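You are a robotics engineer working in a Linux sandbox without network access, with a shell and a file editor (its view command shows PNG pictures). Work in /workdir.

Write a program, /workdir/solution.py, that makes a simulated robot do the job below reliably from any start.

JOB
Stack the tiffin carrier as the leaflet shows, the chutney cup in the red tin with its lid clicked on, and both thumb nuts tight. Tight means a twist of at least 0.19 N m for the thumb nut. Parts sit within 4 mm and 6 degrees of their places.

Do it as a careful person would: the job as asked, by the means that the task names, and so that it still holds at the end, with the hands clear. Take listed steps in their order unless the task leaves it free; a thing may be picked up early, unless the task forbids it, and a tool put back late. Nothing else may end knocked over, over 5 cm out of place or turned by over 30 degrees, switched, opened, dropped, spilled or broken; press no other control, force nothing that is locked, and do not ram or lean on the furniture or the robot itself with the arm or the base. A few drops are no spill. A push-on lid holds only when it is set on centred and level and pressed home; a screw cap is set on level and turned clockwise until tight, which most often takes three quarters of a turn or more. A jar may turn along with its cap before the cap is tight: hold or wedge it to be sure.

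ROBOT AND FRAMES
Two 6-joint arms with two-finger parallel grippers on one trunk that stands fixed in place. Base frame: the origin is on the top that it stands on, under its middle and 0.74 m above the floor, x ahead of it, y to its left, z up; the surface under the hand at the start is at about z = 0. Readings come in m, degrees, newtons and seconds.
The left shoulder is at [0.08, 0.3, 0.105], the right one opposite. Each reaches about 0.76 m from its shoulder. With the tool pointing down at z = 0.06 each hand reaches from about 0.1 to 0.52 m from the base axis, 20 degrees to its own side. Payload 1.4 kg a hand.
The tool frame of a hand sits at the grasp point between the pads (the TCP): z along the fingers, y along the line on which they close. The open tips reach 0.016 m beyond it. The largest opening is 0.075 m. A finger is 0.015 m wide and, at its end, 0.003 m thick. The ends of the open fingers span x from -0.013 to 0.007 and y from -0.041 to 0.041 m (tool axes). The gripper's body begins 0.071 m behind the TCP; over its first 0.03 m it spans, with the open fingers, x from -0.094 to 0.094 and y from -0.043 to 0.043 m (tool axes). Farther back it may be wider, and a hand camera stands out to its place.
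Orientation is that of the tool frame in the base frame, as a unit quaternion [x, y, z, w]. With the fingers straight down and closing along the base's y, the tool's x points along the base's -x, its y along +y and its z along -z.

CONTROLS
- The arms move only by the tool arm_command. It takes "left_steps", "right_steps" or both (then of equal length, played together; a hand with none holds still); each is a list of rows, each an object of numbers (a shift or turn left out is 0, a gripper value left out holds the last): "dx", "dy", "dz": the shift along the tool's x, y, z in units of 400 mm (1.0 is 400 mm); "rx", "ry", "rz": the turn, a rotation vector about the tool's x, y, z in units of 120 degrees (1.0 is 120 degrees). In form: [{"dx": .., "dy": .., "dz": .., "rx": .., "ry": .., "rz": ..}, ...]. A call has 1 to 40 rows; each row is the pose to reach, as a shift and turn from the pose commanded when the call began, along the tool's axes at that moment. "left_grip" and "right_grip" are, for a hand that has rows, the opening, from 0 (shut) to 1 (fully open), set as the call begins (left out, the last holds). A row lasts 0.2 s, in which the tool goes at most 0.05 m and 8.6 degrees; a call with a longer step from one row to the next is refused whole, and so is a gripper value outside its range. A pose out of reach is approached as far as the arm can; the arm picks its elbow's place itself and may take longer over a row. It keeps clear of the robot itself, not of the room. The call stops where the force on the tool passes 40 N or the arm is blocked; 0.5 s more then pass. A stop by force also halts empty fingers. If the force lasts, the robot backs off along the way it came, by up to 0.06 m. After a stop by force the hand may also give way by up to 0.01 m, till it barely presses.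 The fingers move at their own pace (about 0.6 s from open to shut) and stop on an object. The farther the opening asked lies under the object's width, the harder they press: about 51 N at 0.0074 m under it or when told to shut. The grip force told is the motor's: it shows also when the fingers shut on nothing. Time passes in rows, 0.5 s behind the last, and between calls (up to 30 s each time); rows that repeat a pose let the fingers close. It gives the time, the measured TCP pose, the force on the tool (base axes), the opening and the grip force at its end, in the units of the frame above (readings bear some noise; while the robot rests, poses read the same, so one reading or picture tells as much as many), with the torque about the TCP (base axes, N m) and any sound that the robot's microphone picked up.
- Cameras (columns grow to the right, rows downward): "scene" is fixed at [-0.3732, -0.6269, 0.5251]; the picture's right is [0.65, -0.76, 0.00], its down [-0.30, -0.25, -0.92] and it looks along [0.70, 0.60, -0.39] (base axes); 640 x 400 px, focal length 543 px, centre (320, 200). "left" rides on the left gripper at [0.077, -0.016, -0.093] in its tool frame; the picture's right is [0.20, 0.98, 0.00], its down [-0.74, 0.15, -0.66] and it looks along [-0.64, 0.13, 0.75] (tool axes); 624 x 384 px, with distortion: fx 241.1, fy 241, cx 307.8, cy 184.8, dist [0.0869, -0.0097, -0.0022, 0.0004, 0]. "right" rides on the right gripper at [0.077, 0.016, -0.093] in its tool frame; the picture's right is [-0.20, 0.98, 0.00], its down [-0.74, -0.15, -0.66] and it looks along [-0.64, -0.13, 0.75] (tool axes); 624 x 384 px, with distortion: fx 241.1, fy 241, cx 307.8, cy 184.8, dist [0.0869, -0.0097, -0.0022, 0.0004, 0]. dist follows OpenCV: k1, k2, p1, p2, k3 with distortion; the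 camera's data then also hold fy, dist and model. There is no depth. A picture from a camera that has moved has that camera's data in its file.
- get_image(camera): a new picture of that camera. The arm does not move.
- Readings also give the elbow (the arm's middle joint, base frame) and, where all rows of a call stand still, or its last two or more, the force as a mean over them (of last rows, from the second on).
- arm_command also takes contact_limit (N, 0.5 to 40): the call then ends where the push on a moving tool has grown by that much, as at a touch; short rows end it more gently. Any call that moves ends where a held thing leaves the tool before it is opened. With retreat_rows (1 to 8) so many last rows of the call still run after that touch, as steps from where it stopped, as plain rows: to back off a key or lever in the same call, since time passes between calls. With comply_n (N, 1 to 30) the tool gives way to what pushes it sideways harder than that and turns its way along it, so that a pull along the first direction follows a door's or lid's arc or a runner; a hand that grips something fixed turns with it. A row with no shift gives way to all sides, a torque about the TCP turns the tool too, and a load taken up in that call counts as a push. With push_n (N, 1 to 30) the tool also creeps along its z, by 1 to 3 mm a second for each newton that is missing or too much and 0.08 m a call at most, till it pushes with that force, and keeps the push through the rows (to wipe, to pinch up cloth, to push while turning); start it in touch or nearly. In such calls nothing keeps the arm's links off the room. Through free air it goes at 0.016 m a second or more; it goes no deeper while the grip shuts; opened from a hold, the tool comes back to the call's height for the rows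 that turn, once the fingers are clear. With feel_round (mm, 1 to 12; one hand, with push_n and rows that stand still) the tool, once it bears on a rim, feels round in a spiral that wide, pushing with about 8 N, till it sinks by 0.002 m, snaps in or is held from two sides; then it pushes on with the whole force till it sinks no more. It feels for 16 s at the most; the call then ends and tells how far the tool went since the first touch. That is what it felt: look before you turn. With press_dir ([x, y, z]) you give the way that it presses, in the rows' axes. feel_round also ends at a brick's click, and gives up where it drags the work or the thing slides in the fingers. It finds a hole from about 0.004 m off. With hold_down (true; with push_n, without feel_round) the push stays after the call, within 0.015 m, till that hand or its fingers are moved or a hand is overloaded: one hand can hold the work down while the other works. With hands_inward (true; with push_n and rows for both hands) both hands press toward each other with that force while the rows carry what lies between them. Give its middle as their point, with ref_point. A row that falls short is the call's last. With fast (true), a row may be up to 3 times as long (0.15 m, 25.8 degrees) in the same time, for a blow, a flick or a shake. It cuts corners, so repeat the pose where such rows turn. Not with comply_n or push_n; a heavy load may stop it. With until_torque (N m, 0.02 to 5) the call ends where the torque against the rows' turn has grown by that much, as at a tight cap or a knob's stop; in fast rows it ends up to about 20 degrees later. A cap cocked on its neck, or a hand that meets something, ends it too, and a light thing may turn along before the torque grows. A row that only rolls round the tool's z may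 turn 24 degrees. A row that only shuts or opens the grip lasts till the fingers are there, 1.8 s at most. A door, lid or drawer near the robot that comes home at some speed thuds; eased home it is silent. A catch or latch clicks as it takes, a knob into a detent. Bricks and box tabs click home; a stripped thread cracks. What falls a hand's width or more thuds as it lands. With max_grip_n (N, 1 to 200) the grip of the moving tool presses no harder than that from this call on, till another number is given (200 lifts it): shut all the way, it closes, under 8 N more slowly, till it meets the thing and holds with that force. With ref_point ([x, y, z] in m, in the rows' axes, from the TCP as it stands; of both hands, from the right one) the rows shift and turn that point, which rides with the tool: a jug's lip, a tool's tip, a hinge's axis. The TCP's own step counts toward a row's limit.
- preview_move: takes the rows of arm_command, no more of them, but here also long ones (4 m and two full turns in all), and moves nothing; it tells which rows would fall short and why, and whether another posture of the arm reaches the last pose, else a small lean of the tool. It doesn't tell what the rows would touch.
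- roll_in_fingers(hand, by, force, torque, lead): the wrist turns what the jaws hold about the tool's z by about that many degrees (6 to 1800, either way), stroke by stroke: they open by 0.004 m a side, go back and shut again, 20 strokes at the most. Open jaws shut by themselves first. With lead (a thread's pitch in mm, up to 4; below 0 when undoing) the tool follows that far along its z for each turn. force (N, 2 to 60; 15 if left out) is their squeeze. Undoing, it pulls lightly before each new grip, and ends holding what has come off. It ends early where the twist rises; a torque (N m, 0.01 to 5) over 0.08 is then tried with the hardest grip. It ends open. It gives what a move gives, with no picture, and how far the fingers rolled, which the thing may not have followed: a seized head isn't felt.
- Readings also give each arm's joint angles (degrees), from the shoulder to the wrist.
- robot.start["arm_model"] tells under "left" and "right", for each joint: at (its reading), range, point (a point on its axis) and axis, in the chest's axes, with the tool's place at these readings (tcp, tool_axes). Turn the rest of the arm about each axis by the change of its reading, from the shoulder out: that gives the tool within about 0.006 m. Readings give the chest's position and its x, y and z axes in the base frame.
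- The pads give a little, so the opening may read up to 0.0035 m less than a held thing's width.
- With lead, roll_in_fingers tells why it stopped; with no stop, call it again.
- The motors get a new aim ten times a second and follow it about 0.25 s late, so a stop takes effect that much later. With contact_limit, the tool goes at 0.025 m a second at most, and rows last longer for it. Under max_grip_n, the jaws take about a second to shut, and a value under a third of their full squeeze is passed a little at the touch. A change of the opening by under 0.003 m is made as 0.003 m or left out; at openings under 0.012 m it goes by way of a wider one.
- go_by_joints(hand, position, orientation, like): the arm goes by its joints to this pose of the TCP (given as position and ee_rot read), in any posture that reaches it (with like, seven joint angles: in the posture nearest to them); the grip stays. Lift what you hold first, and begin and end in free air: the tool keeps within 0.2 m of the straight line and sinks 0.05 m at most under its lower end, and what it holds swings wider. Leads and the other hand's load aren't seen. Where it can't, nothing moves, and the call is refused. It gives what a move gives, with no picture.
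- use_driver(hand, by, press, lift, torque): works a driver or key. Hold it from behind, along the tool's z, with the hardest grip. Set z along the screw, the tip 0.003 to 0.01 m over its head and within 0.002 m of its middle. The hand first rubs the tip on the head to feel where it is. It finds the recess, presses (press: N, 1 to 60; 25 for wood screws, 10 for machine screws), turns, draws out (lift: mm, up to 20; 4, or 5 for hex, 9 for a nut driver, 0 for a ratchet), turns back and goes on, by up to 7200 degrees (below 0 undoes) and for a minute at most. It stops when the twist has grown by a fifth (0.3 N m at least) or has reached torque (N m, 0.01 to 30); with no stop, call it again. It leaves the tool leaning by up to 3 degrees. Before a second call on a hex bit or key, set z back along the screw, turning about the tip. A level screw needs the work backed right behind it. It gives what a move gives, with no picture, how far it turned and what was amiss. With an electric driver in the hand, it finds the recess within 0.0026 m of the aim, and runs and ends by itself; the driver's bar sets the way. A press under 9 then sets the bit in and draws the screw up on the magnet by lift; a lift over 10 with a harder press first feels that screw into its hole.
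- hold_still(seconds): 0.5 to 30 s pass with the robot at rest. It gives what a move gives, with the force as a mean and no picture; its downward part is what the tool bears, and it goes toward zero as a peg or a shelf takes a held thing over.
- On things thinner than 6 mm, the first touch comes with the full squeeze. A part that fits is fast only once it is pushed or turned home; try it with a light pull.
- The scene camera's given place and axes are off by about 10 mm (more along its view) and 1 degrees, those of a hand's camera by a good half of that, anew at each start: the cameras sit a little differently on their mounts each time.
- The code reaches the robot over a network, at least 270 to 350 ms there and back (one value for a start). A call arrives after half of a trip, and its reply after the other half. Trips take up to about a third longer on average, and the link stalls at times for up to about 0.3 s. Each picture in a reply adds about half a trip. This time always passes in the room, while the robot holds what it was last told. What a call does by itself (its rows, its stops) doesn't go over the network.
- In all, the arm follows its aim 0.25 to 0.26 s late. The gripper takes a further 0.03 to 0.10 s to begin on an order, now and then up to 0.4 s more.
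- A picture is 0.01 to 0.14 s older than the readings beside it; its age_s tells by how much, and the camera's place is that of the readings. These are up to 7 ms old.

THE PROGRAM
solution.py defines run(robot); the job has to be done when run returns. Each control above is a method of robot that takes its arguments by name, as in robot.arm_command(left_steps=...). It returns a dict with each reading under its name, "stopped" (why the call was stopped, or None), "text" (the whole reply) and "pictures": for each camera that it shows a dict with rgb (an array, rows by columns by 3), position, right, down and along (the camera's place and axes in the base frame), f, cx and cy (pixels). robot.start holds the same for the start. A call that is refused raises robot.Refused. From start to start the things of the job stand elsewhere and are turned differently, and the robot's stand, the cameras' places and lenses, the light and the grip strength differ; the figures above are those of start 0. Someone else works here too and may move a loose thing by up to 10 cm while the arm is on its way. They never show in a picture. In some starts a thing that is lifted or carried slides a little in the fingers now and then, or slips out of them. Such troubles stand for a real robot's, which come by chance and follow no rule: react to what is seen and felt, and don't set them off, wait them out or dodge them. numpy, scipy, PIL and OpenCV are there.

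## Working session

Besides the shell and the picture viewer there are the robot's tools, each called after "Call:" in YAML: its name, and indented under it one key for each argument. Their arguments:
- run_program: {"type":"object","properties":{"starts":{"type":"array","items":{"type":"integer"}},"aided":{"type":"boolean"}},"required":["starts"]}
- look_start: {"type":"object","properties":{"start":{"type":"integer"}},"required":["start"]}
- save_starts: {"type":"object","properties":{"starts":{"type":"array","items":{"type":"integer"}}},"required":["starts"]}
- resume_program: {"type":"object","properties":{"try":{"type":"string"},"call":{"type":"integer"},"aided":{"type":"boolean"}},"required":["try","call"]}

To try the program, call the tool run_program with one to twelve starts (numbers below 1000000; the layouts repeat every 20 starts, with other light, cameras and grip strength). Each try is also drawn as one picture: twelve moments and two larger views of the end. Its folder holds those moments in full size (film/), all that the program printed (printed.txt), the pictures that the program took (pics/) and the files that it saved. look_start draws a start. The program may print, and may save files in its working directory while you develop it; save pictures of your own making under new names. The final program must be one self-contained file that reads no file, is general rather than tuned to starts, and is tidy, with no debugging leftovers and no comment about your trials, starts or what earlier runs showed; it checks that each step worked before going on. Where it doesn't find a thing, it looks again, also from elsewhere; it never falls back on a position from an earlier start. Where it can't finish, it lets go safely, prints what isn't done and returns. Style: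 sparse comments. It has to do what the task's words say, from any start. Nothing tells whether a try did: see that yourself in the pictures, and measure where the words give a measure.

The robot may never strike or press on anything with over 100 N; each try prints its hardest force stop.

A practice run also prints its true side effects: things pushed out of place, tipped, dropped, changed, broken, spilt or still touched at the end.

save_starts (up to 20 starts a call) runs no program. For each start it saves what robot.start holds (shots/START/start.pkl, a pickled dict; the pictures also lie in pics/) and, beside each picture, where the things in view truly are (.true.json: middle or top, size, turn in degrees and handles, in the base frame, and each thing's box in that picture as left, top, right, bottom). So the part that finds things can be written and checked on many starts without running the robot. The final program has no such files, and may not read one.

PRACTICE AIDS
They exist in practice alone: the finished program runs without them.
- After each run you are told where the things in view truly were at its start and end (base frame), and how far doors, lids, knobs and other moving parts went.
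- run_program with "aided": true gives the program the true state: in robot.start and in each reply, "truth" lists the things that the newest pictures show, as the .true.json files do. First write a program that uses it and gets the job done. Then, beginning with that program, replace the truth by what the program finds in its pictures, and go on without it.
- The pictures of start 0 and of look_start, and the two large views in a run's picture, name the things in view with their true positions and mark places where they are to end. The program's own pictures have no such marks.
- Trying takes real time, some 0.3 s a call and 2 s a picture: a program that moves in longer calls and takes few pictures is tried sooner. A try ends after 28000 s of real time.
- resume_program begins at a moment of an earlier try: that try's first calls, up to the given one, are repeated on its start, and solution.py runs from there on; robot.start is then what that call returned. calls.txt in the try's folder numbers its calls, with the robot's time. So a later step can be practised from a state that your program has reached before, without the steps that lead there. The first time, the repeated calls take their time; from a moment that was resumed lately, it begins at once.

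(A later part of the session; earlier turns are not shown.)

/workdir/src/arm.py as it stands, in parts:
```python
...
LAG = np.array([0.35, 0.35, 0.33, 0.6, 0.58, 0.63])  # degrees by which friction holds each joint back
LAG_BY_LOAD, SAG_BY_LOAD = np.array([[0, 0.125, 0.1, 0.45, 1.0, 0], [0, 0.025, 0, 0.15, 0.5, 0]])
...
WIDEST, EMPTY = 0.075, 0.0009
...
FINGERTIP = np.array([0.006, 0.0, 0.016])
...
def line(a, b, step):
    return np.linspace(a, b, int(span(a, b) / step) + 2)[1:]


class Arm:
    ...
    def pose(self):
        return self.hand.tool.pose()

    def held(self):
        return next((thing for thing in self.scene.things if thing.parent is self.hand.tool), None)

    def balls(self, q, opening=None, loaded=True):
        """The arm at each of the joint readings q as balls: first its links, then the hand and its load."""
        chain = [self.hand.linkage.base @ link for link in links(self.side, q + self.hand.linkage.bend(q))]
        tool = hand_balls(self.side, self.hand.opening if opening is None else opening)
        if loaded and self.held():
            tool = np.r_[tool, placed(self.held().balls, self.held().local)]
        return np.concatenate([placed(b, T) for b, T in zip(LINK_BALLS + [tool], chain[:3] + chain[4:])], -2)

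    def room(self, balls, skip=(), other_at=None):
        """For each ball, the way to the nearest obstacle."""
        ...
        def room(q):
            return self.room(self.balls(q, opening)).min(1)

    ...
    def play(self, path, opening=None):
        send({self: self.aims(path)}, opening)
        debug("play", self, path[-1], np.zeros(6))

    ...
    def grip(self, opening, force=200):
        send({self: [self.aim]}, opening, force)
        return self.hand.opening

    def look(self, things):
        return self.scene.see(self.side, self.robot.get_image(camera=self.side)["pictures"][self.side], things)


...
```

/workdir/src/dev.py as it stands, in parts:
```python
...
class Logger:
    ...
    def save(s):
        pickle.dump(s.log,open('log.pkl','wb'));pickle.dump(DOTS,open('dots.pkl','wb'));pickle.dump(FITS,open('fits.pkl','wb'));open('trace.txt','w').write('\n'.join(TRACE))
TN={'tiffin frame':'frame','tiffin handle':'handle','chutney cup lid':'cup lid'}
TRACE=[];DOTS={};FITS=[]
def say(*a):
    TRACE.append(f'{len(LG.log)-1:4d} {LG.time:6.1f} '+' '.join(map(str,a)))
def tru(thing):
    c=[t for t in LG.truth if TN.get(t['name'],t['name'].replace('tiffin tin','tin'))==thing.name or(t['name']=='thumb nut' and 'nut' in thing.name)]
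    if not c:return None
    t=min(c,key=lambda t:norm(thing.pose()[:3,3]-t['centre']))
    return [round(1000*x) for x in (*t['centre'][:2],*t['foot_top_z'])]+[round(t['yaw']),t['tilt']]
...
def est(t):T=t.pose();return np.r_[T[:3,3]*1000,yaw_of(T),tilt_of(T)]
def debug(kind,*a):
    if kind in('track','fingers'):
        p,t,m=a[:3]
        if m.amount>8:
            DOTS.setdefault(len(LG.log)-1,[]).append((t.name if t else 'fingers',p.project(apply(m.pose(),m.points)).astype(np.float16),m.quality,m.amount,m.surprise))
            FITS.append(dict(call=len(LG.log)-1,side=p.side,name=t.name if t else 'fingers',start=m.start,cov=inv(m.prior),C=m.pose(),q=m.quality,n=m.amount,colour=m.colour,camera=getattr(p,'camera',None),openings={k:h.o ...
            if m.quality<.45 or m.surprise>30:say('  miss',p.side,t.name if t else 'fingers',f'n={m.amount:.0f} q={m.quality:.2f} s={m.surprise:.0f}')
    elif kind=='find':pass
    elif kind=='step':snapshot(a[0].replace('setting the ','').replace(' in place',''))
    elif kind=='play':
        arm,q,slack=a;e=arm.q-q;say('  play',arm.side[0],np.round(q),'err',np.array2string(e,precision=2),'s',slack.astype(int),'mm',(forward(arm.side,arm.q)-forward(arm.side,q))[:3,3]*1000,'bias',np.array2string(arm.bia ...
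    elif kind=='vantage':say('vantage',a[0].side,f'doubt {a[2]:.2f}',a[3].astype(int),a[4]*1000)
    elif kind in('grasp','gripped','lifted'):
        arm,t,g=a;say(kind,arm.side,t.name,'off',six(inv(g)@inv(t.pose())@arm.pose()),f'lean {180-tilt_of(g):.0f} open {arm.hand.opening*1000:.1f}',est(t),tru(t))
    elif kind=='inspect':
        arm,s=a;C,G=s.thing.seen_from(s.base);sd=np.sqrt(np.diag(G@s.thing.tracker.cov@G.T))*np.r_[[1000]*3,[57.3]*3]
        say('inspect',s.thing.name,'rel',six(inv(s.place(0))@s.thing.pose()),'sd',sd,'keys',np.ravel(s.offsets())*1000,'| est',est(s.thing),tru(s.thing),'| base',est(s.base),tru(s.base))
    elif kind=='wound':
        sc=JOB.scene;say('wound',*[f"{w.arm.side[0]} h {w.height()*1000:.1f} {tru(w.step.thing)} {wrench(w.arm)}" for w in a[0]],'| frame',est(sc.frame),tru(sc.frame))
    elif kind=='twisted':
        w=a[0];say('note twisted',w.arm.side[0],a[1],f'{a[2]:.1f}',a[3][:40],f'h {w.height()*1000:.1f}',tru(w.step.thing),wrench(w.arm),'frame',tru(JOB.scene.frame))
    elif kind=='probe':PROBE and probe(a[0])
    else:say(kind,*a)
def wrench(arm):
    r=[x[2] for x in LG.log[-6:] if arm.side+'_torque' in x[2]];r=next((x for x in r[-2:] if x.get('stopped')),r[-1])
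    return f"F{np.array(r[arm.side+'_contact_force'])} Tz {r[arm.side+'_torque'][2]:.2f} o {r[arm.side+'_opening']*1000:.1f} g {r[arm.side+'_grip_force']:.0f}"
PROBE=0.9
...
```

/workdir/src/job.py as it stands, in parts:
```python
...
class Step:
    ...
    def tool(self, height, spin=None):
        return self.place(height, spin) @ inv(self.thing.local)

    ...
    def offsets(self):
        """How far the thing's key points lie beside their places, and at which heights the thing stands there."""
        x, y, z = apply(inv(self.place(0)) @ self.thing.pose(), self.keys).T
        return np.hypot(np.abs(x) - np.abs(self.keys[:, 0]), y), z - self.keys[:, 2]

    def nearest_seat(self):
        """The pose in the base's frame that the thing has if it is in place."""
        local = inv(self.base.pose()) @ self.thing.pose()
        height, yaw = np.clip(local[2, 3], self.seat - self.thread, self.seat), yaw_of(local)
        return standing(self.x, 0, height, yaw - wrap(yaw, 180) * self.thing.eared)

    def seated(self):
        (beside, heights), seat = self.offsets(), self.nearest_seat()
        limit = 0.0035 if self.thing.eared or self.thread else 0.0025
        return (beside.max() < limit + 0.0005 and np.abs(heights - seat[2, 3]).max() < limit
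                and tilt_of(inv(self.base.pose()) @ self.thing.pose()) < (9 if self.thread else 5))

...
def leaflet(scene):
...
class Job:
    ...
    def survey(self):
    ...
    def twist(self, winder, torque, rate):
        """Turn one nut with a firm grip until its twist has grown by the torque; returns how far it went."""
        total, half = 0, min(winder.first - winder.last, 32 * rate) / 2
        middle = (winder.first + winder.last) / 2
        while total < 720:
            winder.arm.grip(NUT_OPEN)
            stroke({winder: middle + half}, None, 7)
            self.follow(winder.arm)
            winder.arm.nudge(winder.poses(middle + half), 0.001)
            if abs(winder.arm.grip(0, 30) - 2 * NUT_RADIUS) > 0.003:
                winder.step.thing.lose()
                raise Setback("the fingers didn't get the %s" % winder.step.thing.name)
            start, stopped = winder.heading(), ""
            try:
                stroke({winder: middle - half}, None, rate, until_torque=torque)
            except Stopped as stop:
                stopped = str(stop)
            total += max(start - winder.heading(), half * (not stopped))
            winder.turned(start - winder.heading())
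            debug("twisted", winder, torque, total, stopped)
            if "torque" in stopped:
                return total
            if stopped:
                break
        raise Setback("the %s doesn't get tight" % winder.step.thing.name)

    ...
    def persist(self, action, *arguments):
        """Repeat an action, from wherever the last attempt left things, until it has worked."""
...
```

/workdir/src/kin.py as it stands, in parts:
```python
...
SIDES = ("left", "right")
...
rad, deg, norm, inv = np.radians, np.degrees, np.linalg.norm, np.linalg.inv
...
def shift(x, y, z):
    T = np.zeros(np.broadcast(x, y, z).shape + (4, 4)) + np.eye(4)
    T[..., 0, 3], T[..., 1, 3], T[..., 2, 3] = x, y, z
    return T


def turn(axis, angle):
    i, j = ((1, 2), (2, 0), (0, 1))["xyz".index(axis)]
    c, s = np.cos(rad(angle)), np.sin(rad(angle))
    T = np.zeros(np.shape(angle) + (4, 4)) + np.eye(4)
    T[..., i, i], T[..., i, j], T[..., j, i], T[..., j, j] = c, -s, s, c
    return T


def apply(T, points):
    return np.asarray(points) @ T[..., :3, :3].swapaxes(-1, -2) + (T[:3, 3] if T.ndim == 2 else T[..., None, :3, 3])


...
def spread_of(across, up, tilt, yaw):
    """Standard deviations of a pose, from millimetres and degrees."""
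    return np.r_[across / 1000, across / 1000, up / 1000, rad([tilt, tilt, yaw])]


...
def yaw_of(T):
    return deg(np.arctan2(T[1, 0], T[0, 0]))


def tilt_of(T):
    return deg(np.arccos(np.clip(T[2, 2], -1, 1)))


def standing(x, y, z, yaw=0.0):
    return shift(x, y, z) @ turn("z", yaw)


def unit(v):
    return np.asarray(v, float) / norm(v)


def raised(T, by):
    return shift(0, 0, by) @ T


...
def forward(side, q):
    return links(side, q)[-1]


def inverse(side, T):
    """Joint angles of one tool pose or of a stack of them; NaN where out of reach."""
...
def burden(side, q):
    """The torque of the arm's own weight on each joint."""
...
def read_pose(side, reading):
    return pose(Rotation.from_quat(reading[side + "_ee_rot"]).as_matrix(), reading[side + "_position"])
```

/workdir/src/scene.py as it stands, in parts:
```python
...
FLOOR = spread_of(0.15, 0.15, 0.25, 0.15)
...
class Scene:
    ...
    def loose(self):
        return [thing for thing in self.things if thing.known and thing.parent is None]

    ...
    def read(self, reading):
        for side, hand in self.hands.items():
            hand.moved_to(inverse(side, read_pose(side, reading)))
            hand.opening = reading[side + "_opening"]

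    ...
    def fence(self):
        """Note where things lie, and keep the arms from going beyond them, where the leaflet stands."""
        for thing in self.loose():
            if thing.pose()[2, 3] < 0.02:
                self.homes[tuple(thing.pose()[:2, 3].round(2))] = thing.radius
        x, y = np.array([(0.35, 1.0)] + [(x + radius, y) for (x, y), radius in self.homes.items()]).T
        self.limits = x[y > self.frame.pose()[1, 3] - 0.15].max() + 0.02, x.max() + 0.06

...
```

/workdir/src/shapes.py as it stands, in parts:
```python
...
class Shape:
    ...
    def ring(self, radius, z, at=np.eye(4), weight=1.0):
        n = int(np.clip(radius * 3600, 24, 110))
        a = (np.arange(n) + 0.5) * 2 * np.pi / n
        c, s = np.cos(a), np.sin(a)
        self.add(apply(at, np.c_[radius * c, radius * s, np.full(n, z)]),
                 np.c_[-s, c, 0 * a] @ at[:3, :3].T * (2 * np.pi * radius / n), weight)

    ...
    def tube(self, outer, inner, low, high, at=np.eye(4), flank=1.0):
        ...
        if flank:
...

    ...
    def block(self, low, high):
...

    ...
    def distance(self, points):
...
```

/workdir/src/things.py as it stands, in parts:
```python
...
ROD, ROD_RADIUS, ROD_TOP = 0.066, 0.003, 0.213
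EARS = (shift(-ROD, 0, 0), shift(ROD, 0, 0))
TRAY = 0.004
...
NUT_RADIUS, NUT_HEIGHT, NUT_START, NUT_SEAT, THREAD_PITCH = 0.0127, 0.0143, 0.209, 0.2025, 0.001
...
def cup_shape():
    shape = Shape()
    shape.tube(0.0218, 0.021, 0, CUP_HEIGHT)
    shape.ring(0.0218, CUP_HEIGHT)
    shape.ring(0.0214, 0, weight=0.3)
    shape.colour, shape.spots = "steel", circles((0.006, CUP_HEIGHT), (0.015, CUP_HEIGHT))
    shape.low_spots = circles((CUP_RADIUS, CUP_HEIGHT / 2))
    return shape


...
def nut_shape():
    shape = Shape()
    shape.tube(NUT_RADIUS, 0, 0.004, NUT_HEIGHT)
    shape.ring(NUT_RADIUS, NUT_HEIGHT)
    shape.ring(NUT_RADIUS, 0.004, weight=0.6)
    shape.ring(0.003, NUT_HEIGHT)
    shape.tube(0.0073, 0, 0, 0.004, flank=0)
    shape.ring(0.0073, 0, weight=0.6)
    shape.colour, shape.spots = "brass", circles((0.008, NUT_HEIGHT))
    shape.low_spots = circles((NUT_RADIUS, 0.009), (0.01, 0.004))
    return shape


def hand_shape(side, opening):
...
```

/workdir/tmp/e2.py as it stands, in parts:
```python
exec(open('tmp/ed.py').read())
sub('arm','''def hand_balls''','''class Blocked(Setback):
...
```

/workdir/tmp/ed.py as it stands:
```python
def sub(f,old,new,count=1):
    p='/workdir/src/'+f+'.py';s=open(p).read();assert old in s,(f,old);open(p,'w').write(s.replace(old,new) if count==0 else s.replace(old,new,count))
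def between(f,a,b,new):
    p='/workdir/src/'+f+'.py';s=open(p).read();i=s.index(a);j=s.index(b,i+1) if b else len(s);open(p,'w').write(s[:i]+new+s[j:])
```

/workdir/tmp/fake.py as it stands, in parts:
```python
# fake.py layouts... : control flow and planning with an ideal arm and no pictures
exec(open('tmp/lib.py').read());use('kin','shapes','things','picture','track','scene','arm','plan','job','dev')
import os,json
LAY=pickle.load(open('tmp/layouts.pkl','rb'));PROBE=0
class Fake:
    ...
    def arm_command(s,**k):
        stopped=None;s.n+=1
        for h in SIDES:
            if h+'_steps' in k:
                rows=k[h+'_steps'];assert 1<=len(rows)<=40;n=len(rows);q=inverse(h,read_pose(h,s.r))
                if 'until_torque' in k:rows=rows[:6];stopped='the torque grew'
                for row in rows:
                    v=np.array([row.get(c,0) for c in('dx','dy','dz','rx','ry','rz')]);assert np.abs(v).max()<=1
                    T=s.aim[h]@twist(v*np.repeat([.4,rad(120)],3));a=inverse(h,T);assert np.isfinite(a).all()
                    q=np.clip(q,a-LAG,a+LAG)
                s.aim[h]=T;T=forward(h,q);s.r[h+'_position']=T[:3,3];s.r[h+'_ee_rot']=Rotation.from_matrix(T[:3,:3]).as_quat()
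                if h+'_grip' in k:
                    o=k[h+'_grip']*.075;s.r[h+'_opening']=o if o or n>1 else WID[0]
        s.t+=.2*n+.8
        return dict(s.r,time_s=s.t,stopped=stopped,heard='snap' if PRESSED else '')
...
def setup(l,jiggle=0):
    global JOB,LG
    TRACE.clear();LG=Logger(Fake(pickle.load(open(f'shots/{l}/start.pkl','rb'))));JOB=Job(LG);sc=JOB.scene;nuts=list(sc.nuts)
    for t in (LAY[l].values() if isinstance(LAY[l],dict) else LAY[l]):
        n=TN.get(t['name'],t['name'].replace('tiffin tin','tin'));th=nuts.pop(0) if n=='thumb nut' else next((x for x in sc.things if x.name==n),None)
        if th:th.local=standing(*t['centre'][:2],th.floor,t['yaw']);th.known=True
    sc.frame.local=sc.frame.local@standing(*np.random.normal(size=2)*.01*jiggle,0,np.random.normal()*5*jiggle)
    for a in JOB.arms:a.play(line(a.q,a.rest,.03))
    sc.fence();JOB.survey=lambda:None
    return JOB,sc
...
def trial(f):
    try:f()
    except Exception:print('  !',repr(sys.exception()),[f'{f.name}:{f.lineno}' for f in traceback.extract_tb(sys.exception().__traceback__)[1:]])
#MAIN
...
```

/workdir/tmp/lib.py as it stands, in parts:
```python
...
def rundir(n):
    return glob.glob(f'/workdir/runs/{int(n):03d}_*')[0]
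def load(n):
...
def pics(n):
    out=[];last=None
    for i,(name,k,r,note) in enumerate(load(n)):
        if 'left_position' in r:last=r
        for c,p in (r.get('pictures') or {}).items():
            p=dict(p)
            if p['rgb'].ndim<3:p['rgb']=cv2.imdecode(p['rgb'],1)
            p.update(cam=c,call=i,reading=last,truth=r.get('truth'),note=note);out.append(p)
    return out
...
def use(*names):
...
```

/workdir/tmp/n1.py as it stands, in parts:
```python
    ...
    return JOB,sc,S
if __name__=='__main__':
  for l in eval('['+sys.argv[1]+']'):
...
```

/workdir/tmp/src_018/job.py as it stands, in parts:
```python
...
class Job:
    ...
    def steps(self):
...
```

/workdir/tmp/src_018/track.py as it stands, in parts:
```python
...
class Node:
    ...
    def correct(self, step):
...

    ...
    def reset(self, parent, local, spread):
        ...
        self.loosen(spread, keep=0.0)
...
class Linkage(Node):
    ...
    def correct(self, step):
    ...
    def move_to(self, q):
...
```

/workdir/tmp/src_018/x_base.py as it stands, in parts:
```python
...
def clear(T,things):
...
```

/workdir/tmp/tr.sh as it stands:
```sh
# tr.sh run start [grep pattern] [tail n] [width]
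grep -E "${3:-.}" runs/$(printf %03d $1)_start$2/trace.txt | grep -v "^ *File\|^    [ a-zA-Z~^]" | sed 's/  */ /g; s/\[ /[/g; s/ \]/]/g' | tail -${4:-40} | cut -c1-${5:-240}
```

```bash
cd /workdir && cat > tmp/sim.py <<'E'
# own kinematic toy world with ray-cast pictures: closed-loop test of control flow. sim.py layout first_step last_step [event...]
exec(open('tmp/lib.py').read());use('kin','shapes','things','picture','track','scene','arm','plan','job','dev')
LAY=pickle.load(open('tmp/layouts.pkl','rb'));PROBE=0
COL={'green':(60,150,70),'blue':(50,90,200),'yellow':(220,190,40),'red':(200,45,40),'orange':(235,130,30),'brass':(190,160,60),'steel':(170,172,175),None:(45,45,48)}
def cast(shape,o,d):
    t=np.full(len(d),np.inf);N=np.zeros((len(d),3))
    def put(tt,ok,n):
        ok=ok&(tt>.005)&(tt<t);t[ok]=tt[ok];N[ok]=n[ok] if n.ndim==2 else n
    with np.errstate(all='ignore'):
        for back,R,r,lo,hi in shape.tubes:
            p=apply(back,o);v=d@back[:3,:3].T
            for z in(lo,hi):
                tt=(z-p[2])/v[:,2];q=np.hypot(p[0]+tt*v[:,0],p[1]+tt*v[:,1]);put(tt,(q<R)&(q>=r),back[2,:3])
            a=(v[:,:2]**2).sum(1);b=v[:,:2]@p[:2]
            for rr,s in((R,-1),(r,1)):
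                if rr:
                    tt=(-b+s*np.sqrt(b*b-a*(p[:2]@p[:2]-rr*rr)))/a;h=p+tt[:,None]*v;put(tt,(h[:,2]>lo)&(h[:,2]<hi),(h*(1,1,0)/rr)@back[:3,:3])
        for P in shape.hulls:
            rate=d@P[:,:3].T;tt=-(P[:,:3]@o+P[:,3])/rate;e=np.where(rate<0,tt,-np.inf);put(e.max(1),e.max(1)<np.where(rate>=0,tt,np.inf).min(1),P[e.argmax(1),:3])
    return t,N
class Body:pass
class Sim:
    Refused=KeyError
    def __init__(s,l,seed=0):
        s.rng=rng=np.random.default_rng(seed);s.start=start=pickle.load(open(f'shots/{l}/start.pkl','rb'));s.r={k:v for k,v in start.items() if k!='pictures'};s.r.update(text='',stopped=None)
        s.aim={h:read_pose(h,start) for h in SIDES};s.t=0;s.sc=sc=Scene(start);s.steps=leaflet(sc);nuts=list(sc.nuts);s.rays={};s.events=[];s.held={};s.since=0;s.snapped=False
        for h,H in sc.hands.items():
            H.linkage.correct(rng.normal(size=11)*np.sqrt(np.diag(sc.tracker.cov)[H.linkage.slots])*.7);H.camera.correct(rng.normal(size=6)*spread_of(2,4,.3,.3))
            L=H.lens;u=np.dstack(np.meshgrid(np.arange(624.),np.arange(384.))).reshape(-1,1,2)
            x=cv2.undistortPoints(u,np.array([[L.focal[0],0,L.centre[0]],[0,L.focal[1],L.centre[1]],[0,0,1]]),np.array(L.dist))[:,0];x=np.c_[x,np.ones(len(x))];s.rays[h]=x/norm(x,axis=1,keepdims=True)
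        for t in LAY[l]:
            t=LAY[l][t] if isinstance(t,(str,int)) else t
            n=TN.get(t['name'],t['name'].replace('tiffin tin','tin'));th=nuts.pop(0) if n=='thumb nut' else next((x for x in sc.things if x.name==n),None)
            if th:th.local=standing(*t['centre'][:2],th.floor,t['yaw']);th.known=True
        for tube in[(.0109,0,.0,.0044)][:0]:pass
        for n in sc.nuts:n.shape.tubes[0]=(np.eye(4),NUT_RADIUS,.003,.004,NUT_HEIGHT);n.shape.tubes[1]=(np.eye(4),.0073,.004,0,.004)
        sc.cup.shape.tube(.021,0,0,.001);sc.frame.shape.tube(.055,0,0,.004)
        for e,g in zip(EARS,(-1,1)):sc.frame.shape.block((min(g*.059,g*.0777),-.0114,0),(max(g*.059,g*.0777),.0114,.004))
    def get_image(s,camera):
        sc=s.sc;H=sc.hands[camera];C=H.camera.pose();o=C[:3,3];d=s.rays[camera]@C[:3,:3].T
        with np.errstate(all='ignore'):t=np.where(d[:,2]<0,(.002-o[2])/d[:,2],9.)
        p=o+t[:,None]*d;rgb=np.outer(1+.04*np.sin(p[:,1]*300+3*np.sin(p[:,0]*25)),(120,105,90.))
        for shape,T,c,R in[(x.shape,x.pose(),(0,0,x.height/2),np.hypot(x.height/2,.08 if x.eared else x.radius)+.003) for x in sc.things]+[(hand_shape(h,s.r[h+'_opening']),G.tool.pose(),(-.03,0,-.1),.15) for h,G in sc.hands.items()]:
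            v=apply(T,c)-o;k=np.flatnonzero(d@v>np.sqrt(v@v-R*R)) if v@v>R*R else np.arange(len(d))
            if not len(k):continue
            tt,N=cast(shape,apply(inv(T),o),d[k]@T[:3,:3]);ok=tt<t[k];N=N[ok]@T[:3,:3].T;N*=-np.sign((N*d[k[ok]]).sum(1))[:,None];k=k[ok];t[k]=tt[ok]
            z=(o[2]+t[k]*d[k,2]-T[2,3])*(shape.colour is not None)
            rgb[k]=np.outer((.55+.4*N@unit((.3,.2,1)))*(.85+4*z.clip(0,.05)),COL[shape.colour])
        rgb=cv2.GaussianBlur(rgb.reshape(384,624,3),(0,0),.7)+s.rng.normal(size=(384,624,3))*2;s.t+=1
        Cn=read_pose(camera,s.r)@H.mount
        return dict(text='',truth=s.truth(),pictures={camera:dict(s.start['pictures'][camera],rgb=rgb.clip(0,255).astype(np.uint8),position=Cn[:3,3],right=Cn[:3,0],down=Cn[:3,1],along=Cn[:3,2])})
    def truth(s):return[dict(name='thumb nut' if 'nut' in x.name else x.name,centre=x.pose()[:3,3],foot_top_z=(x.pose()[2,3],0),yaw=yaw_of(x.pose()),tilt=round(tilt_of(x.pose()))) for x in s.sc.things]
    def go_by_joints(s,hand,**k):s.aim[hand]=read_pose(hand,s.r);return dict(s.r,time_s=s.t)
    def between(s,h,o):
        T=s.sc.hands[h].tool.pose();g=np.array([(x,y,z) for y in np.arange(-o/2,o/2,.0004) for x in(-.004,0,.004) for z in(.004,.009,.014)]).reshape(-1,3)
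        for x in s.sc.things:
            if x is not s.sc.frame and len(g) and norm(x.pose()[:3,3]-T[:3,3])<.1:
                y=g[x.shape.distance(apply(inv(x.pose())@T,g))<=1e-4,1]
                if len(y):return x,(y.max()+y.min())/2,s.step(x).hold.width+.0005
        return None,0,0
    def step(s,x):
        c=[t for t in s.steps if t.thing is x][0]
        if c.thread:c.x=ROD*np.sign((inv(s.sc.frame.pose())@x.pose())[0,3])
        return c
    def land(s,x):
        st=s.step(x);b,z=st.offsets()
        if b.max()<.003 and z.max()<st.mouth+.02 and(st.base.parent or st.base is s.sc.frame):x.reset(st.base,st.nearest_seat(),FLOOR)
        else:
            T=x.pose();rest=min(x.rests,key=lambda r:abs(tilt_of(r)-tilt_of(T)));yaw=yaw_of(T@inv(rest)) if tilt_of(rest)==0 else deg(np.arctan2(T[0,2],-T[1,2]))
            x.reset(None,standing(*T[:2,3],TRAY,yaw)@rest,FLOOR);say('SIM landed',x.name,est(x))
    def arm_command(s,**k):
        stopped=None;heard='';sc=s.sc
        for h in SIDES:
            if h+'_steps' not in k:continue
            H=sc.hands[h];rows=k[h+'_steps'];n=len(rows);assert 1<=n<=40;q=inverse(h,read_pose(h,s.r));A=s.aim[h]
            if h+'_grip' in k:
                o=k[h+'_grip']*.075;x=s.held.get(h)
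                if x and o>s.r[h+'_opening']:
                    del s.held[h]
                    if x.held():s.land(x)
                elif not x and o<s.r[h+'_opening']:
                    x,y,w=s.between(h,s.r[h+'_opening'])
                    if x and w>o:
                        s.held[h]=x;s.since=0
                        if not(s.step(x).thread and x.parent is sc.frame):x.reset(H.tool,shift(0,-y,0)@inv(H.tool.pose())@x.pose(),FLOOR)
                        s.r[h+'_opening']=w
                if h not in s.held:s.r[h+'_opening']=o
                s.r[h+'_grip_force']=20*(h in s.held)
            for row in rows:
                v=np.array([row.get(c,0) for c in('dx','dy','dz','rx','ry','rz')]);T=A@twist(v*np.repeat([.4,rad(120)],3));a=inverse(h,T);assert np.isfinite(a).all()
                load=burden(h,q);lag=LAG+LAG_BY_LOAD*np.abs(load);a=a+SAG_BY_LOAD*load;q=np.clip(q,a-lag,a+lag);before=H.tool.pose();H.linkage.move_to(q);s.aim[h]=T;x=s.held.get(h)
                if x and x.parent is sc.frame:
                    x.local[2,3]+=yaw_of(H.tool.pose()@inv(before))/360*.001
                    if x.local[2,3]<NUT_SEAT:
                        x.local[2,3]=NUT_SEAT
                        if 'until_torque' in k:stopped='the torque grew';break
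                elif x:
                    st=s.step(x);b,z=st.offsets();low=st.seat if b.max()<.003 else st.mouth if b.max()<.008 else TRAY-st.base.pose()[2,3]
                    if z.mean()<low and tilt_of(x.pose())<15:x.local=inv(H.tool.pose())@raised(x.pose(),low-z.mean())
                if not x and s.r[h+'_opening']==0 and sc.cap.parent and norm(apply(H.tool.pose(),FINGERTIP)-apply(sc.cap.pose(),(0,0,0)))<.008 and not s.snapped:heard='snap';s.snapped=True
                B=Arm.balls(ARMS[h],q,s.r[h+'_opening'],False);room=sc.room(B[None],[t for t in sc.things if t is x]).min()
                if room<-.004 and s.r[h+'_opening']:s.bumps=min(getattr(s,'bumps',0),room);say('SIM bump',h,round(room*1000))
            T=forward(h,q);s.r[h+'_position']=T[:3,3];s.r[h+'_ee_rot']=Rotation.from_matrix(T[:3,:3]).as_quat();s.since+=h in s.held
            for e in s.events[:1]:
                if e(s,h):s.events.pop(0);stopped=getattr(s,'stop',None);s.stop=None
        s.t+=.2*n+.8
        return dict(s.r,time_s=s.t,stopped=stopped,heard=heard)
def drop(after,rest=0,dx=.03,dy=.03,yaw=40,z=TRAY,tilt=0):
    def e(s,h):
        x=s.held.get(h)
        if x and x.held() and s.since>=after:
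            del s.held[h];s.r[h+'_opening']=0;s.r[h+'_grip_force']=20;s.stop='the held thing left the tool'
            if rest is None:s.land(x)
            else:x.reset(None,standing(*(x.pose()[:2,3]+(dx,dy)),z,yaw)@turn('x',tilt)@x.rests[rest],FLOOR)
            say('SIM dropped',x.name,est(x));return True
    return e
def move(name,dx,dy,yaw=0,near=.16):
    def e(s,h):
        x=next(t for t in s.sc.things if t.name==name)
        if JOB.scene.homes and norm((s.sc.hands[h].tool.pose()-x.pose())[:2,3])<near:x.local=shift(dx,dy,0)@x.local@turn('z',yaw);say('SIM moved',name,est(x));return True
    return e
def snapshot(tag):say('SNAP',tag)
def scenario(l,first,last,events=(),seed=0,survey=True):
    global LG,JOB,ARMS
    TRACE.clear();FITS.clear();DOTS.clear();t0=time.time();S=Sim(l,seed);ARMS={h:Arm(S,S.sc,h) for h in SIDES};LG=Logger(S);JOB=job=Job(LG)
    for st,mine in list(zip(S.steps,job.steps))[:first]:
        st.thing.reset(st.base,shift(st.x,0,st.seat),FLOOR);mine.thing.reset(mine.base,shift(st.x,0,st.seat),spread_of(1,.7,.7,1));mine.thing.known=True;mine.thing.votes[0]=99
    if first:job.scene.frame.reset(None,S.sc.frame.pose(),spread_of(2,.3,.4,2));job.scene.frame.known=True;job.scene.frame.votes[0]=99
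    try:
        if first:
            for t,m in zip(S.sc.things,job.scene.things):
                if not m.known:m.reset(None,t.pose(),spread_of(2,1,.4,2));m.known=True;m.votes[0]=99
            for a in job.arms:a.play(line(a.q,a.rest,.03),WIDEST);job.look(a,job.scene.loose());a.grip(0);job.look(a,job.scene.loose())
            job.scene.fence()
        else:job.survey()
        S.events=list(events)
        for st in job.steps[first:last]:say('SNAP',st.thing.name);job.persist(job.put,st)
        if last>10:job.persist(job.fasten,job.steps[-2:])
        job.persist(job.withdraw)
    except Exception:print('  !',repr(sys.exception()),[f'{f.name}:{f.lineno}' for f in traceback.extract_tb(sys.exception().__traceback__)[1:]])
    import re
    notes=[re.sub(r'\[ +','[',re.sub(' +',' ',x.split(None,2)[2]))[:90] for x in TRACE if any(w in x for w in('setback','SIM','refound','relay')) and 'bump' not in x]
    print(f'L{l} {first}-{last} sim {S.t:.0f}s cpu {time.time()-t0:.0f}s bump {getattr(S,"bumps",0)*1000:.0f} placed',[int(S.step(st.thing).seated()) for st in S.steps[first:last]],*['\n     '+n for n in notes[:14]],flush=True)
    d=f'runs/999_start{seed}';os.makedirs(d,exist_ok=True);os.chdir(d);LG.save();os.chdir('/workdir')
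if __name__=='__main__':
    for a in sys.argv[1:]:eval('scenario('+a+')')
E
export OMP_NUM_THREADS=1; (timeout 560 python tmp/sim.py "5,8,11,seed=1" > tmp/o1.txt 2>&1 &); timeout 560 python tmp/sim.py "5,0,2" ; cat tmp/o1.txt
```

```text
L5 0-2 sim 314s cpu 72s bump 0 placed [1, 1] 
     SIM landed green tin [288.2 -22.1 4. -11. 0. ]
```

```bash
cd /workdir && export OMP_NUM_THREADS=1; sleep 45; cat tmp/o1.txt; sh tmp/tr.sh 999 0 'inspect|grasp|SNAP' 14 200; python - <<'E'
exec(open('tmp/lib.py').read())
L=load(999,0);print([i for i,x in enumerate(L) if x[0]=='get_image'][:50])
E
```

```text
L5 8-11 sim 612s cpu 93s bump 0 placed [1, 1]
 64 175.6 inspect green tin rel [0.1 0. 166.9 0.2 -0. 0.1] sd [0.5 0.9 0.5 0.3 0.3 0.7] keys [0.2 0.1 166.8 166.9] | est [284.8 -25.8 166.8 -10.7 0.2] [286, -25, 167, 0, -11, 0] | base [284.5 -25.8 -0
 68 184.8 inspect green tin rel [-0.1 0.1 1.8 -0. -0.1 -0.2] sd [5.1 5.2 5.3 7.3 7.3 7.1] keys [0.4 0.2 1.7 1.8] | est [284.5 -25.8 1.7 -10.8 0.] [288, -22, 179, 0, -11, 0] | base [284.5 -25.8 -0. -10
 73 195.2 inspect green tin rel [0.9 2.6 4.4 -0.3 0.1 0.] sd [0.8 0.9 0.7 0.4 0.4 0.6] keys [2.9 3. 4.5 4.2] | est [286.3 -23.4 4.4 -10.9 0.4] [288, -22, 4, 0, -11, 0] | base [284.9 -25.8 -0. -10.9 0.
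 75 203.2 inspect green tin rel [1.3 2.9 4.2 -0.3 0.1 -0.1] sd [0.4 0.5 0.5 0.4 0.4 0.4] keys [3.5 3.3 4.3 4.1] | est [286.7 -23.3 4.1 -10.9 0.4] [288, -22, 4, 0, -11, 0] | base [284.9 -26. -0. -10.8 
 75 203.2 SNAP blue tin
 80 217.0 grasp left blue tin off [0.1 0. -0.1 -0. 0. -0.1] lean 35 open 24.0 [224.8 267.9 4.3 -23.1 0.1] [226, 269, 4, 0, 157, 0]
 89 247.6 inspect blue tin rel [1.9 -2.3 229.2 -0.8 -0.7 0.2] sd [0.5 0.7 0.7 0.3 0.3 0.5] keys [2.5 2.2 228.3 230.] | est [286.3 -28.7 229.2 -10.6 1.1] [288, -28, 229, 0, 169, 1] | base [284.8 -25.9 
 93 254.8 inspect blue tin rel [1.7 -2.5 187.9 -0.9 -0.6 -0.] sd [0.4 0.6 0.7 0.3 0.2 0.4] keys [2.4 2.4 187.2 188.6] | est [286. -28.8 187.9 -10.8 1.] [287, -28, 188, 0, 169, 1] | base [284.7 -25.9 -
 96 260.4 inspect blue tin rel [0.5 -0.7 184.9 -0.3 -0.2 -0.] sd [0.3 0.6 0.6 0.3 0.2 0.4] keys [0.7 0.7 184.7 185.1] | est [285.2 -26.9 184.9 -10.8 0.3] [286, -26, 185, 0, 169, 0] | base [284.7 -25.9
 99 270.0 inspect blue tin rel [0.6 -0.8 184.9 -0.3 -0.2 -0.] sd [0.3 0.5 0.6 0.3 0.2 0.4] keys [0.7 0.8 184.7 185.2] | est [285.2 -26.8 184.9 -10.8 0.3] [286, -26, 185, 0, 169, 0] | base [284.7 -25.8
 102 275.6 inspect blue tin rel [0.2 -0.2 184. -0.1 -0.1 -0.] sd [0.3 0.5 0.6 0.3 0.2 0.4] keys [0.2 0.2 183.9 184.1] | est [284.8 -26.2 184. -10.8 0.1] [286, -25, 184, 0, 169, 0] | base [284.7 -25.8 
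 105 281.0 inspect blue tin rel [0.2 -0.4 166.6 -0.1 -0. 0.] sd [0.4 0.9 0.5 0.3 0.3 0.9] keys [0.4 0.3 166.6 166.6] | est [284.8 -26.2 166.6 -10.8 0.1] [286, -25, 166, 0, 169, 0] | base [284.6 -25.7 
 109 289.2 inspect blue tin rel [0.5 -0.8 37.9 -12.5 7.3 0.3] sd [2.8 4.7 1.7 0.9 1.7 7.1] keys [9. 7.4 45.2 28.5] | est [285.1 -26.5 37.9 -11.7 14.5] [288, -27, 176, 0, 169, 0] | base [284.7 -25.6 0.
 114 299.0 inspect blue tin rel [-0.1 -0.1 47. 0.1 0.2 0.1] sd [0.6 0.8 0.7 0.4 0.4 0.6] keys [0.2 0.1 47.2 46.8] | est [284.6 -25.6 47. -11.1 0.2] [286, -25, 47, 0, 169, 0] | base [284.7 -25.5 0. -11
[4, 6, 8, 10, 13, 16, 18, 20, 23, 26, 30, 33, 36, 38, 42, 46, 47, 50, 51, 53, 54, 57, 58, 60, 61, 63, 64, 67, 68, 71, 73, 75, 77, 79, 83, 88, 89, 92, 93, 95, 96, 98, 99, 101, 102, 104, 105, 108, 109, 112]
```

```bash
cd /workdir && export OMP_NUM_THREADS=1; sed -i 's/low=st.seat if b.max()<.003 else/low=st.seat if b.max()<.003 or(b.max()<.008 and z.mean()<st.mouth-.002) else/; s/if b.max()<.003 and z.max()<st.mouth+.02/if b.max()<.008 and z.max()<st.mouth+.02/' tmp/sim.py
(timeout 570 python tmp/sim.py "5,8,9,[drop(2,1)],1" "3,8,9,[drop(2,2)],2" "7,8,9,[drop(2,3)],3" "2,8,9,[drop(2,2,yaw=-70)],4" > tmp/o1.txt 2>&1 &); timeout 570 python tmp/sim.py "5,7,8,[drop(2,1)],5" "1,4,5,[drop(2,1,.05)],6" "6,1,2,[drop(2,0,z=.012,tilt=10)],7" "9,0,1,[move('frame',.06,-.05,20,.1)],8"; sleep 5; cat tmp/o1.txt
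```

```text
L5 7-8 sim 132s cpu 27s bump 0 placed [1] 
     SIM dropped handle [281.9 -369.2 15.2 40. 97. ] 
     setback it slipped out of the fingers 
     refound handle [282.5 -368.4 18.1 40.4 99.5] [282, -369, 15, 0, 40, 97]
  ! Unfinished('no hand can take the chutney cup to its place') ['persist:668']
L1 4-5 sim 165s cpu 38s bump 0 placed [0] 
     SIM dropped chutney cup [515.5 114.9 25.8 40. 90. ] 
     setback it slipped out of the fingers 
     refound chutney cup [530.6 97.4 26.1 -139.8 90.2] [516, 115, 26, 0, 40, 90] 
     relay chutney cup [np.float64(inf), np.float64(inf)] 
     relay chutney cup [np.float64(inf), np.float64(inf)] 
     relay chutney cup [np.float64(inf), np.float64(inf)] 
     relay chutney cup [np.float64(inf), np.float64(inf)] 
     setback no hand can take the chutney cup to its place 
     refound chutney cup [530.8 96.9 26.6 -139.9 90.5] [516, 115, 26, 0, 40, 90] 
     relay chutney cup [np.float64(inf), np.float64(inf)] 
     relay chutney cup [np.float64(inf), np.float64(inf)] 
     relay chutney cup [np.float64(inf), np.float64(inf)] 
     relay chutney cup [np.float64(inf), np.float64(inf)] 
     setback no hand can take the chutney cup to its place
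L6 1-2 sim 146s cpu 32s bump 0 placed [1] 
     SIM dropped blue tin [330.2 350.6 12. 40. 10. ] 
     setback it slipped out of the fingers 
     refound blue tin [330.7 350.7 11.8 39.9 10. ] [330, 351, 12, 0, 40, 10]
L9 0-1 sim 228s cpu 50s bump 0 placed [1] 
     SIM moved frame [348. -25. 0. 15. 0.] 
     refound frame [350. -24. 0. 15. 0.] [348, -25, 0, 0, 15, 0] 
     setback the frame has been moved
L5 8-9 sim 142s cpu 30s bump 0 placed [1] 
     SIM dropped first thumb nut [300.2 164.7 8.3 40. 36. ] 
     setback it slipped out of the fingers 
     refound first thumb nut [300.7 164.7 7.5 53.5 35.8] [300, 165, 8, 0, 40, 36]
L3 8-9 sim 145s cpu 29s bump 0 placed [1] 
     SIM dropped first thumb nut [339.7 104.2 16.7 40. 90. ] 
     setback it slipped out of the fingers 
     refound first thumb nut [339.7 104. 15.7 40.7 90.7] [340, 104, 17, 0, 40, 90]
L7 8-9 sim 178s cpu 36s bump 0 placed [1] 
     SIM dropped first thumb nut [283.1 32.3 18.3 40. 180. ] 
     setback it slipped out of the fingers 
     refound first thumb nut [283.1 32.1 0.9 0. 1.9] [283, 32, 18, 0, 40, 180]
L2 8-9 sim 162s cpu 30s bump 0 placed [1] 
     SIM dropped first thumb nut [314.3 237. 16.7 -70. 90. ] 
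     setback it slipped out of the fingers 
     refound first thumb nut [314.8 237.5 15.2 -70. 90. ] [314, 237, 17, 0, -70, 90] 
     relay first thumb nut [np.float64(1.89), np.float64(7.34)] 
     SIM landed first thumb nut [278.8 209.3 8.3 -92.2 36. ]
```

```bash
cd /workdir && export OMP_NUM_THREADS=1; python - <<'E'
exec(open('tmp/ed.py').read())
sub('dev',"    elif kind=='find':pass","    elif kind=='find':\n        if a[1].tumbled:m=a[2];say('  cand',a[0].side,np.round(a[3][:3,3]*1000),f'tilt {tilt_of(a[3]):.0f} n {m.amount:.0f} q {m.quality:.2f} con {m.contrast:.2f} col {m.colour:.2f} s {m.surprise:.1f} ev {a[4]:.2f}')")
sub('things','''    shape.ring(0.0214, 0, weight=0.3)
''','''    shape.tube(0.021, 0, 0, 0.001, flank=0)
    shape.ring(0.0217, 0, weight=0.4)
    shape.ring(0.0208, 0.001, weight=0.3)
''')
sub('things','''    shape.ring(0.0073, 0, weight=0.6)
''','''    shape.ring(0.0073, 0, weight=0.6)
    shape.ring(0.004, 0, weight=0.6)
''')
E
(timeout 570 python tmp/sim.py "1,4,5,[drop(2,1,-.05)],6" > tmp/o1.txt 2>&1 &) ; python tmp/sim.py "7,8,9,[drop(2,3)],3"; sh tmp/tr.sh 999 3 'cand|refound|grasp' 30; sleep 10; cat tmp/o1.txt;  sh tmp/tr.sh 999 6 'cand|refound|grasp' 30
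```

```text
L7 8-9 sim 164s cpu 37s bump 0 placed [1] 
     SIM dropped first thumb nut [283.1 32.3 18.3 40. 180. ] 
     setback it slipped out of the fingers 
     refound first thumb nut [283.3 32.9 0.8 -0. 1.5] [283, 32, 18, 0, 40, 180]
 14 38.6 grasp right first thumb nut off [0.1 -0.1 -0. 0. 0. -0.] lean 30 open 41.4 [253.1 2.1 3.7 100. 0.] [253, 2, 4, 0, 100, 0]
 22 63.6 cand left [283. 33. 2.] tilt 3 n 35 q 0.76 con 0.65 col 1.00 s 0.2 ev 1.70
 22 63.6 cand left [288. 32. 6.] tilt 28 n 35 q 0.62 con 0.50 col 1.00 s 1.9 ev 0.81
 22 63.6 cand left [280. 31. 6.] tilt 27 n 35 q 0.73 con 0.62 col 1.00 s 2.0 ev 1.54
 22 63.6 cand left [283. 33. 17.] tilt 179 n 37 q 0.66 con 0.55 col 1.00 s 0.1 ev 1.15
 24 70.2 cand left [284. 33. 2.] tilt 2 n 35 q 0.76 con 0.65 col 1.00 s 0.4 ev 3.39
 24 70.2 cand left [289. 32. 6.] tilt 28 n 35 q 0.62 con 0.50 col 1.00 s 1.7 ev 2.17
 24 70.2 cand left [283. 33. 16.] tilt 179 n 37 q 0.67 con 0.55 col 1.00 s 0.2 ev 2.63
 24 70.2 refound first thumb nut [283.3 32.9 0.8 -0. 1.5] [283, 32, 18, 0, 40, 180]
 31 98.0 grasp right first thumb nut off [-0. -0.1 -0. 0. -0. -0.] lean 30 open 41.4 [283. 32.9 0.4 -0. 0.2] [283, 32, 18, 0, 40, 180]
 14 33.6 grasp right chutney cup off [-0. -0.2 -0. 0. 0. 0.] lean 35 open 60.0 [465.7 85.3 3.5 -90. 0.2] [465, 85, 4, 0, -90, 0]
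 25 69.4 refound chutney cup [530.6 97.4 26.1 -139.8 90.2] [516, 115, 26, 0, 40, 90]
 32 95.8 refound chutney cup [530.8 96.9 26.6 -139.9 90.5] [516, 115, 26, 0, 40, 90]
 36 103.6 refound chutney cup [515.9 114.4 25.2 39.6 90.6] [516, 115, 26, 0, 40, 90]
 47 132.2 refound chutney cup [531.4 96.6 25.4 -139.9 90.6] [516, 115, 26, 0, 40, 90]
 52 147.8 refound chutney cup [531.2 96.3 25.9 -139.9 90.3] [516, 115, 26, 0, 40, 90]
 57 163.8 refound chutney cup [516.2 114. 24.5 39.8 89.5] [516, 115, 26, 0, 40, 90]
```

```bash
cd /workdir && wc -l src/*.py && cat build.sh
```

```text
   274 src/arm.py
    96 src/dev.py
   694 src/job.py
   173 src/kin.py
   251 src/picture.py
    93 src/plan.py
   283 src/scene.py
    92 src/shapes.py
   142 src/things.py
   109 src/track.py
    23 src/x1.py
    24 src/x2.py
    28 src/x3.py
    74 src/x4.py
    64 src/x_base.py
  2420 total
cd /workdir/src; cat kin.py shapes.py things.py picture.py track.py scene.py arm.py plan.py job.py dev.py $@ > ../solution.py; python -c "import ast;ast.parse(open('/workdir/solution.py').read())"
```

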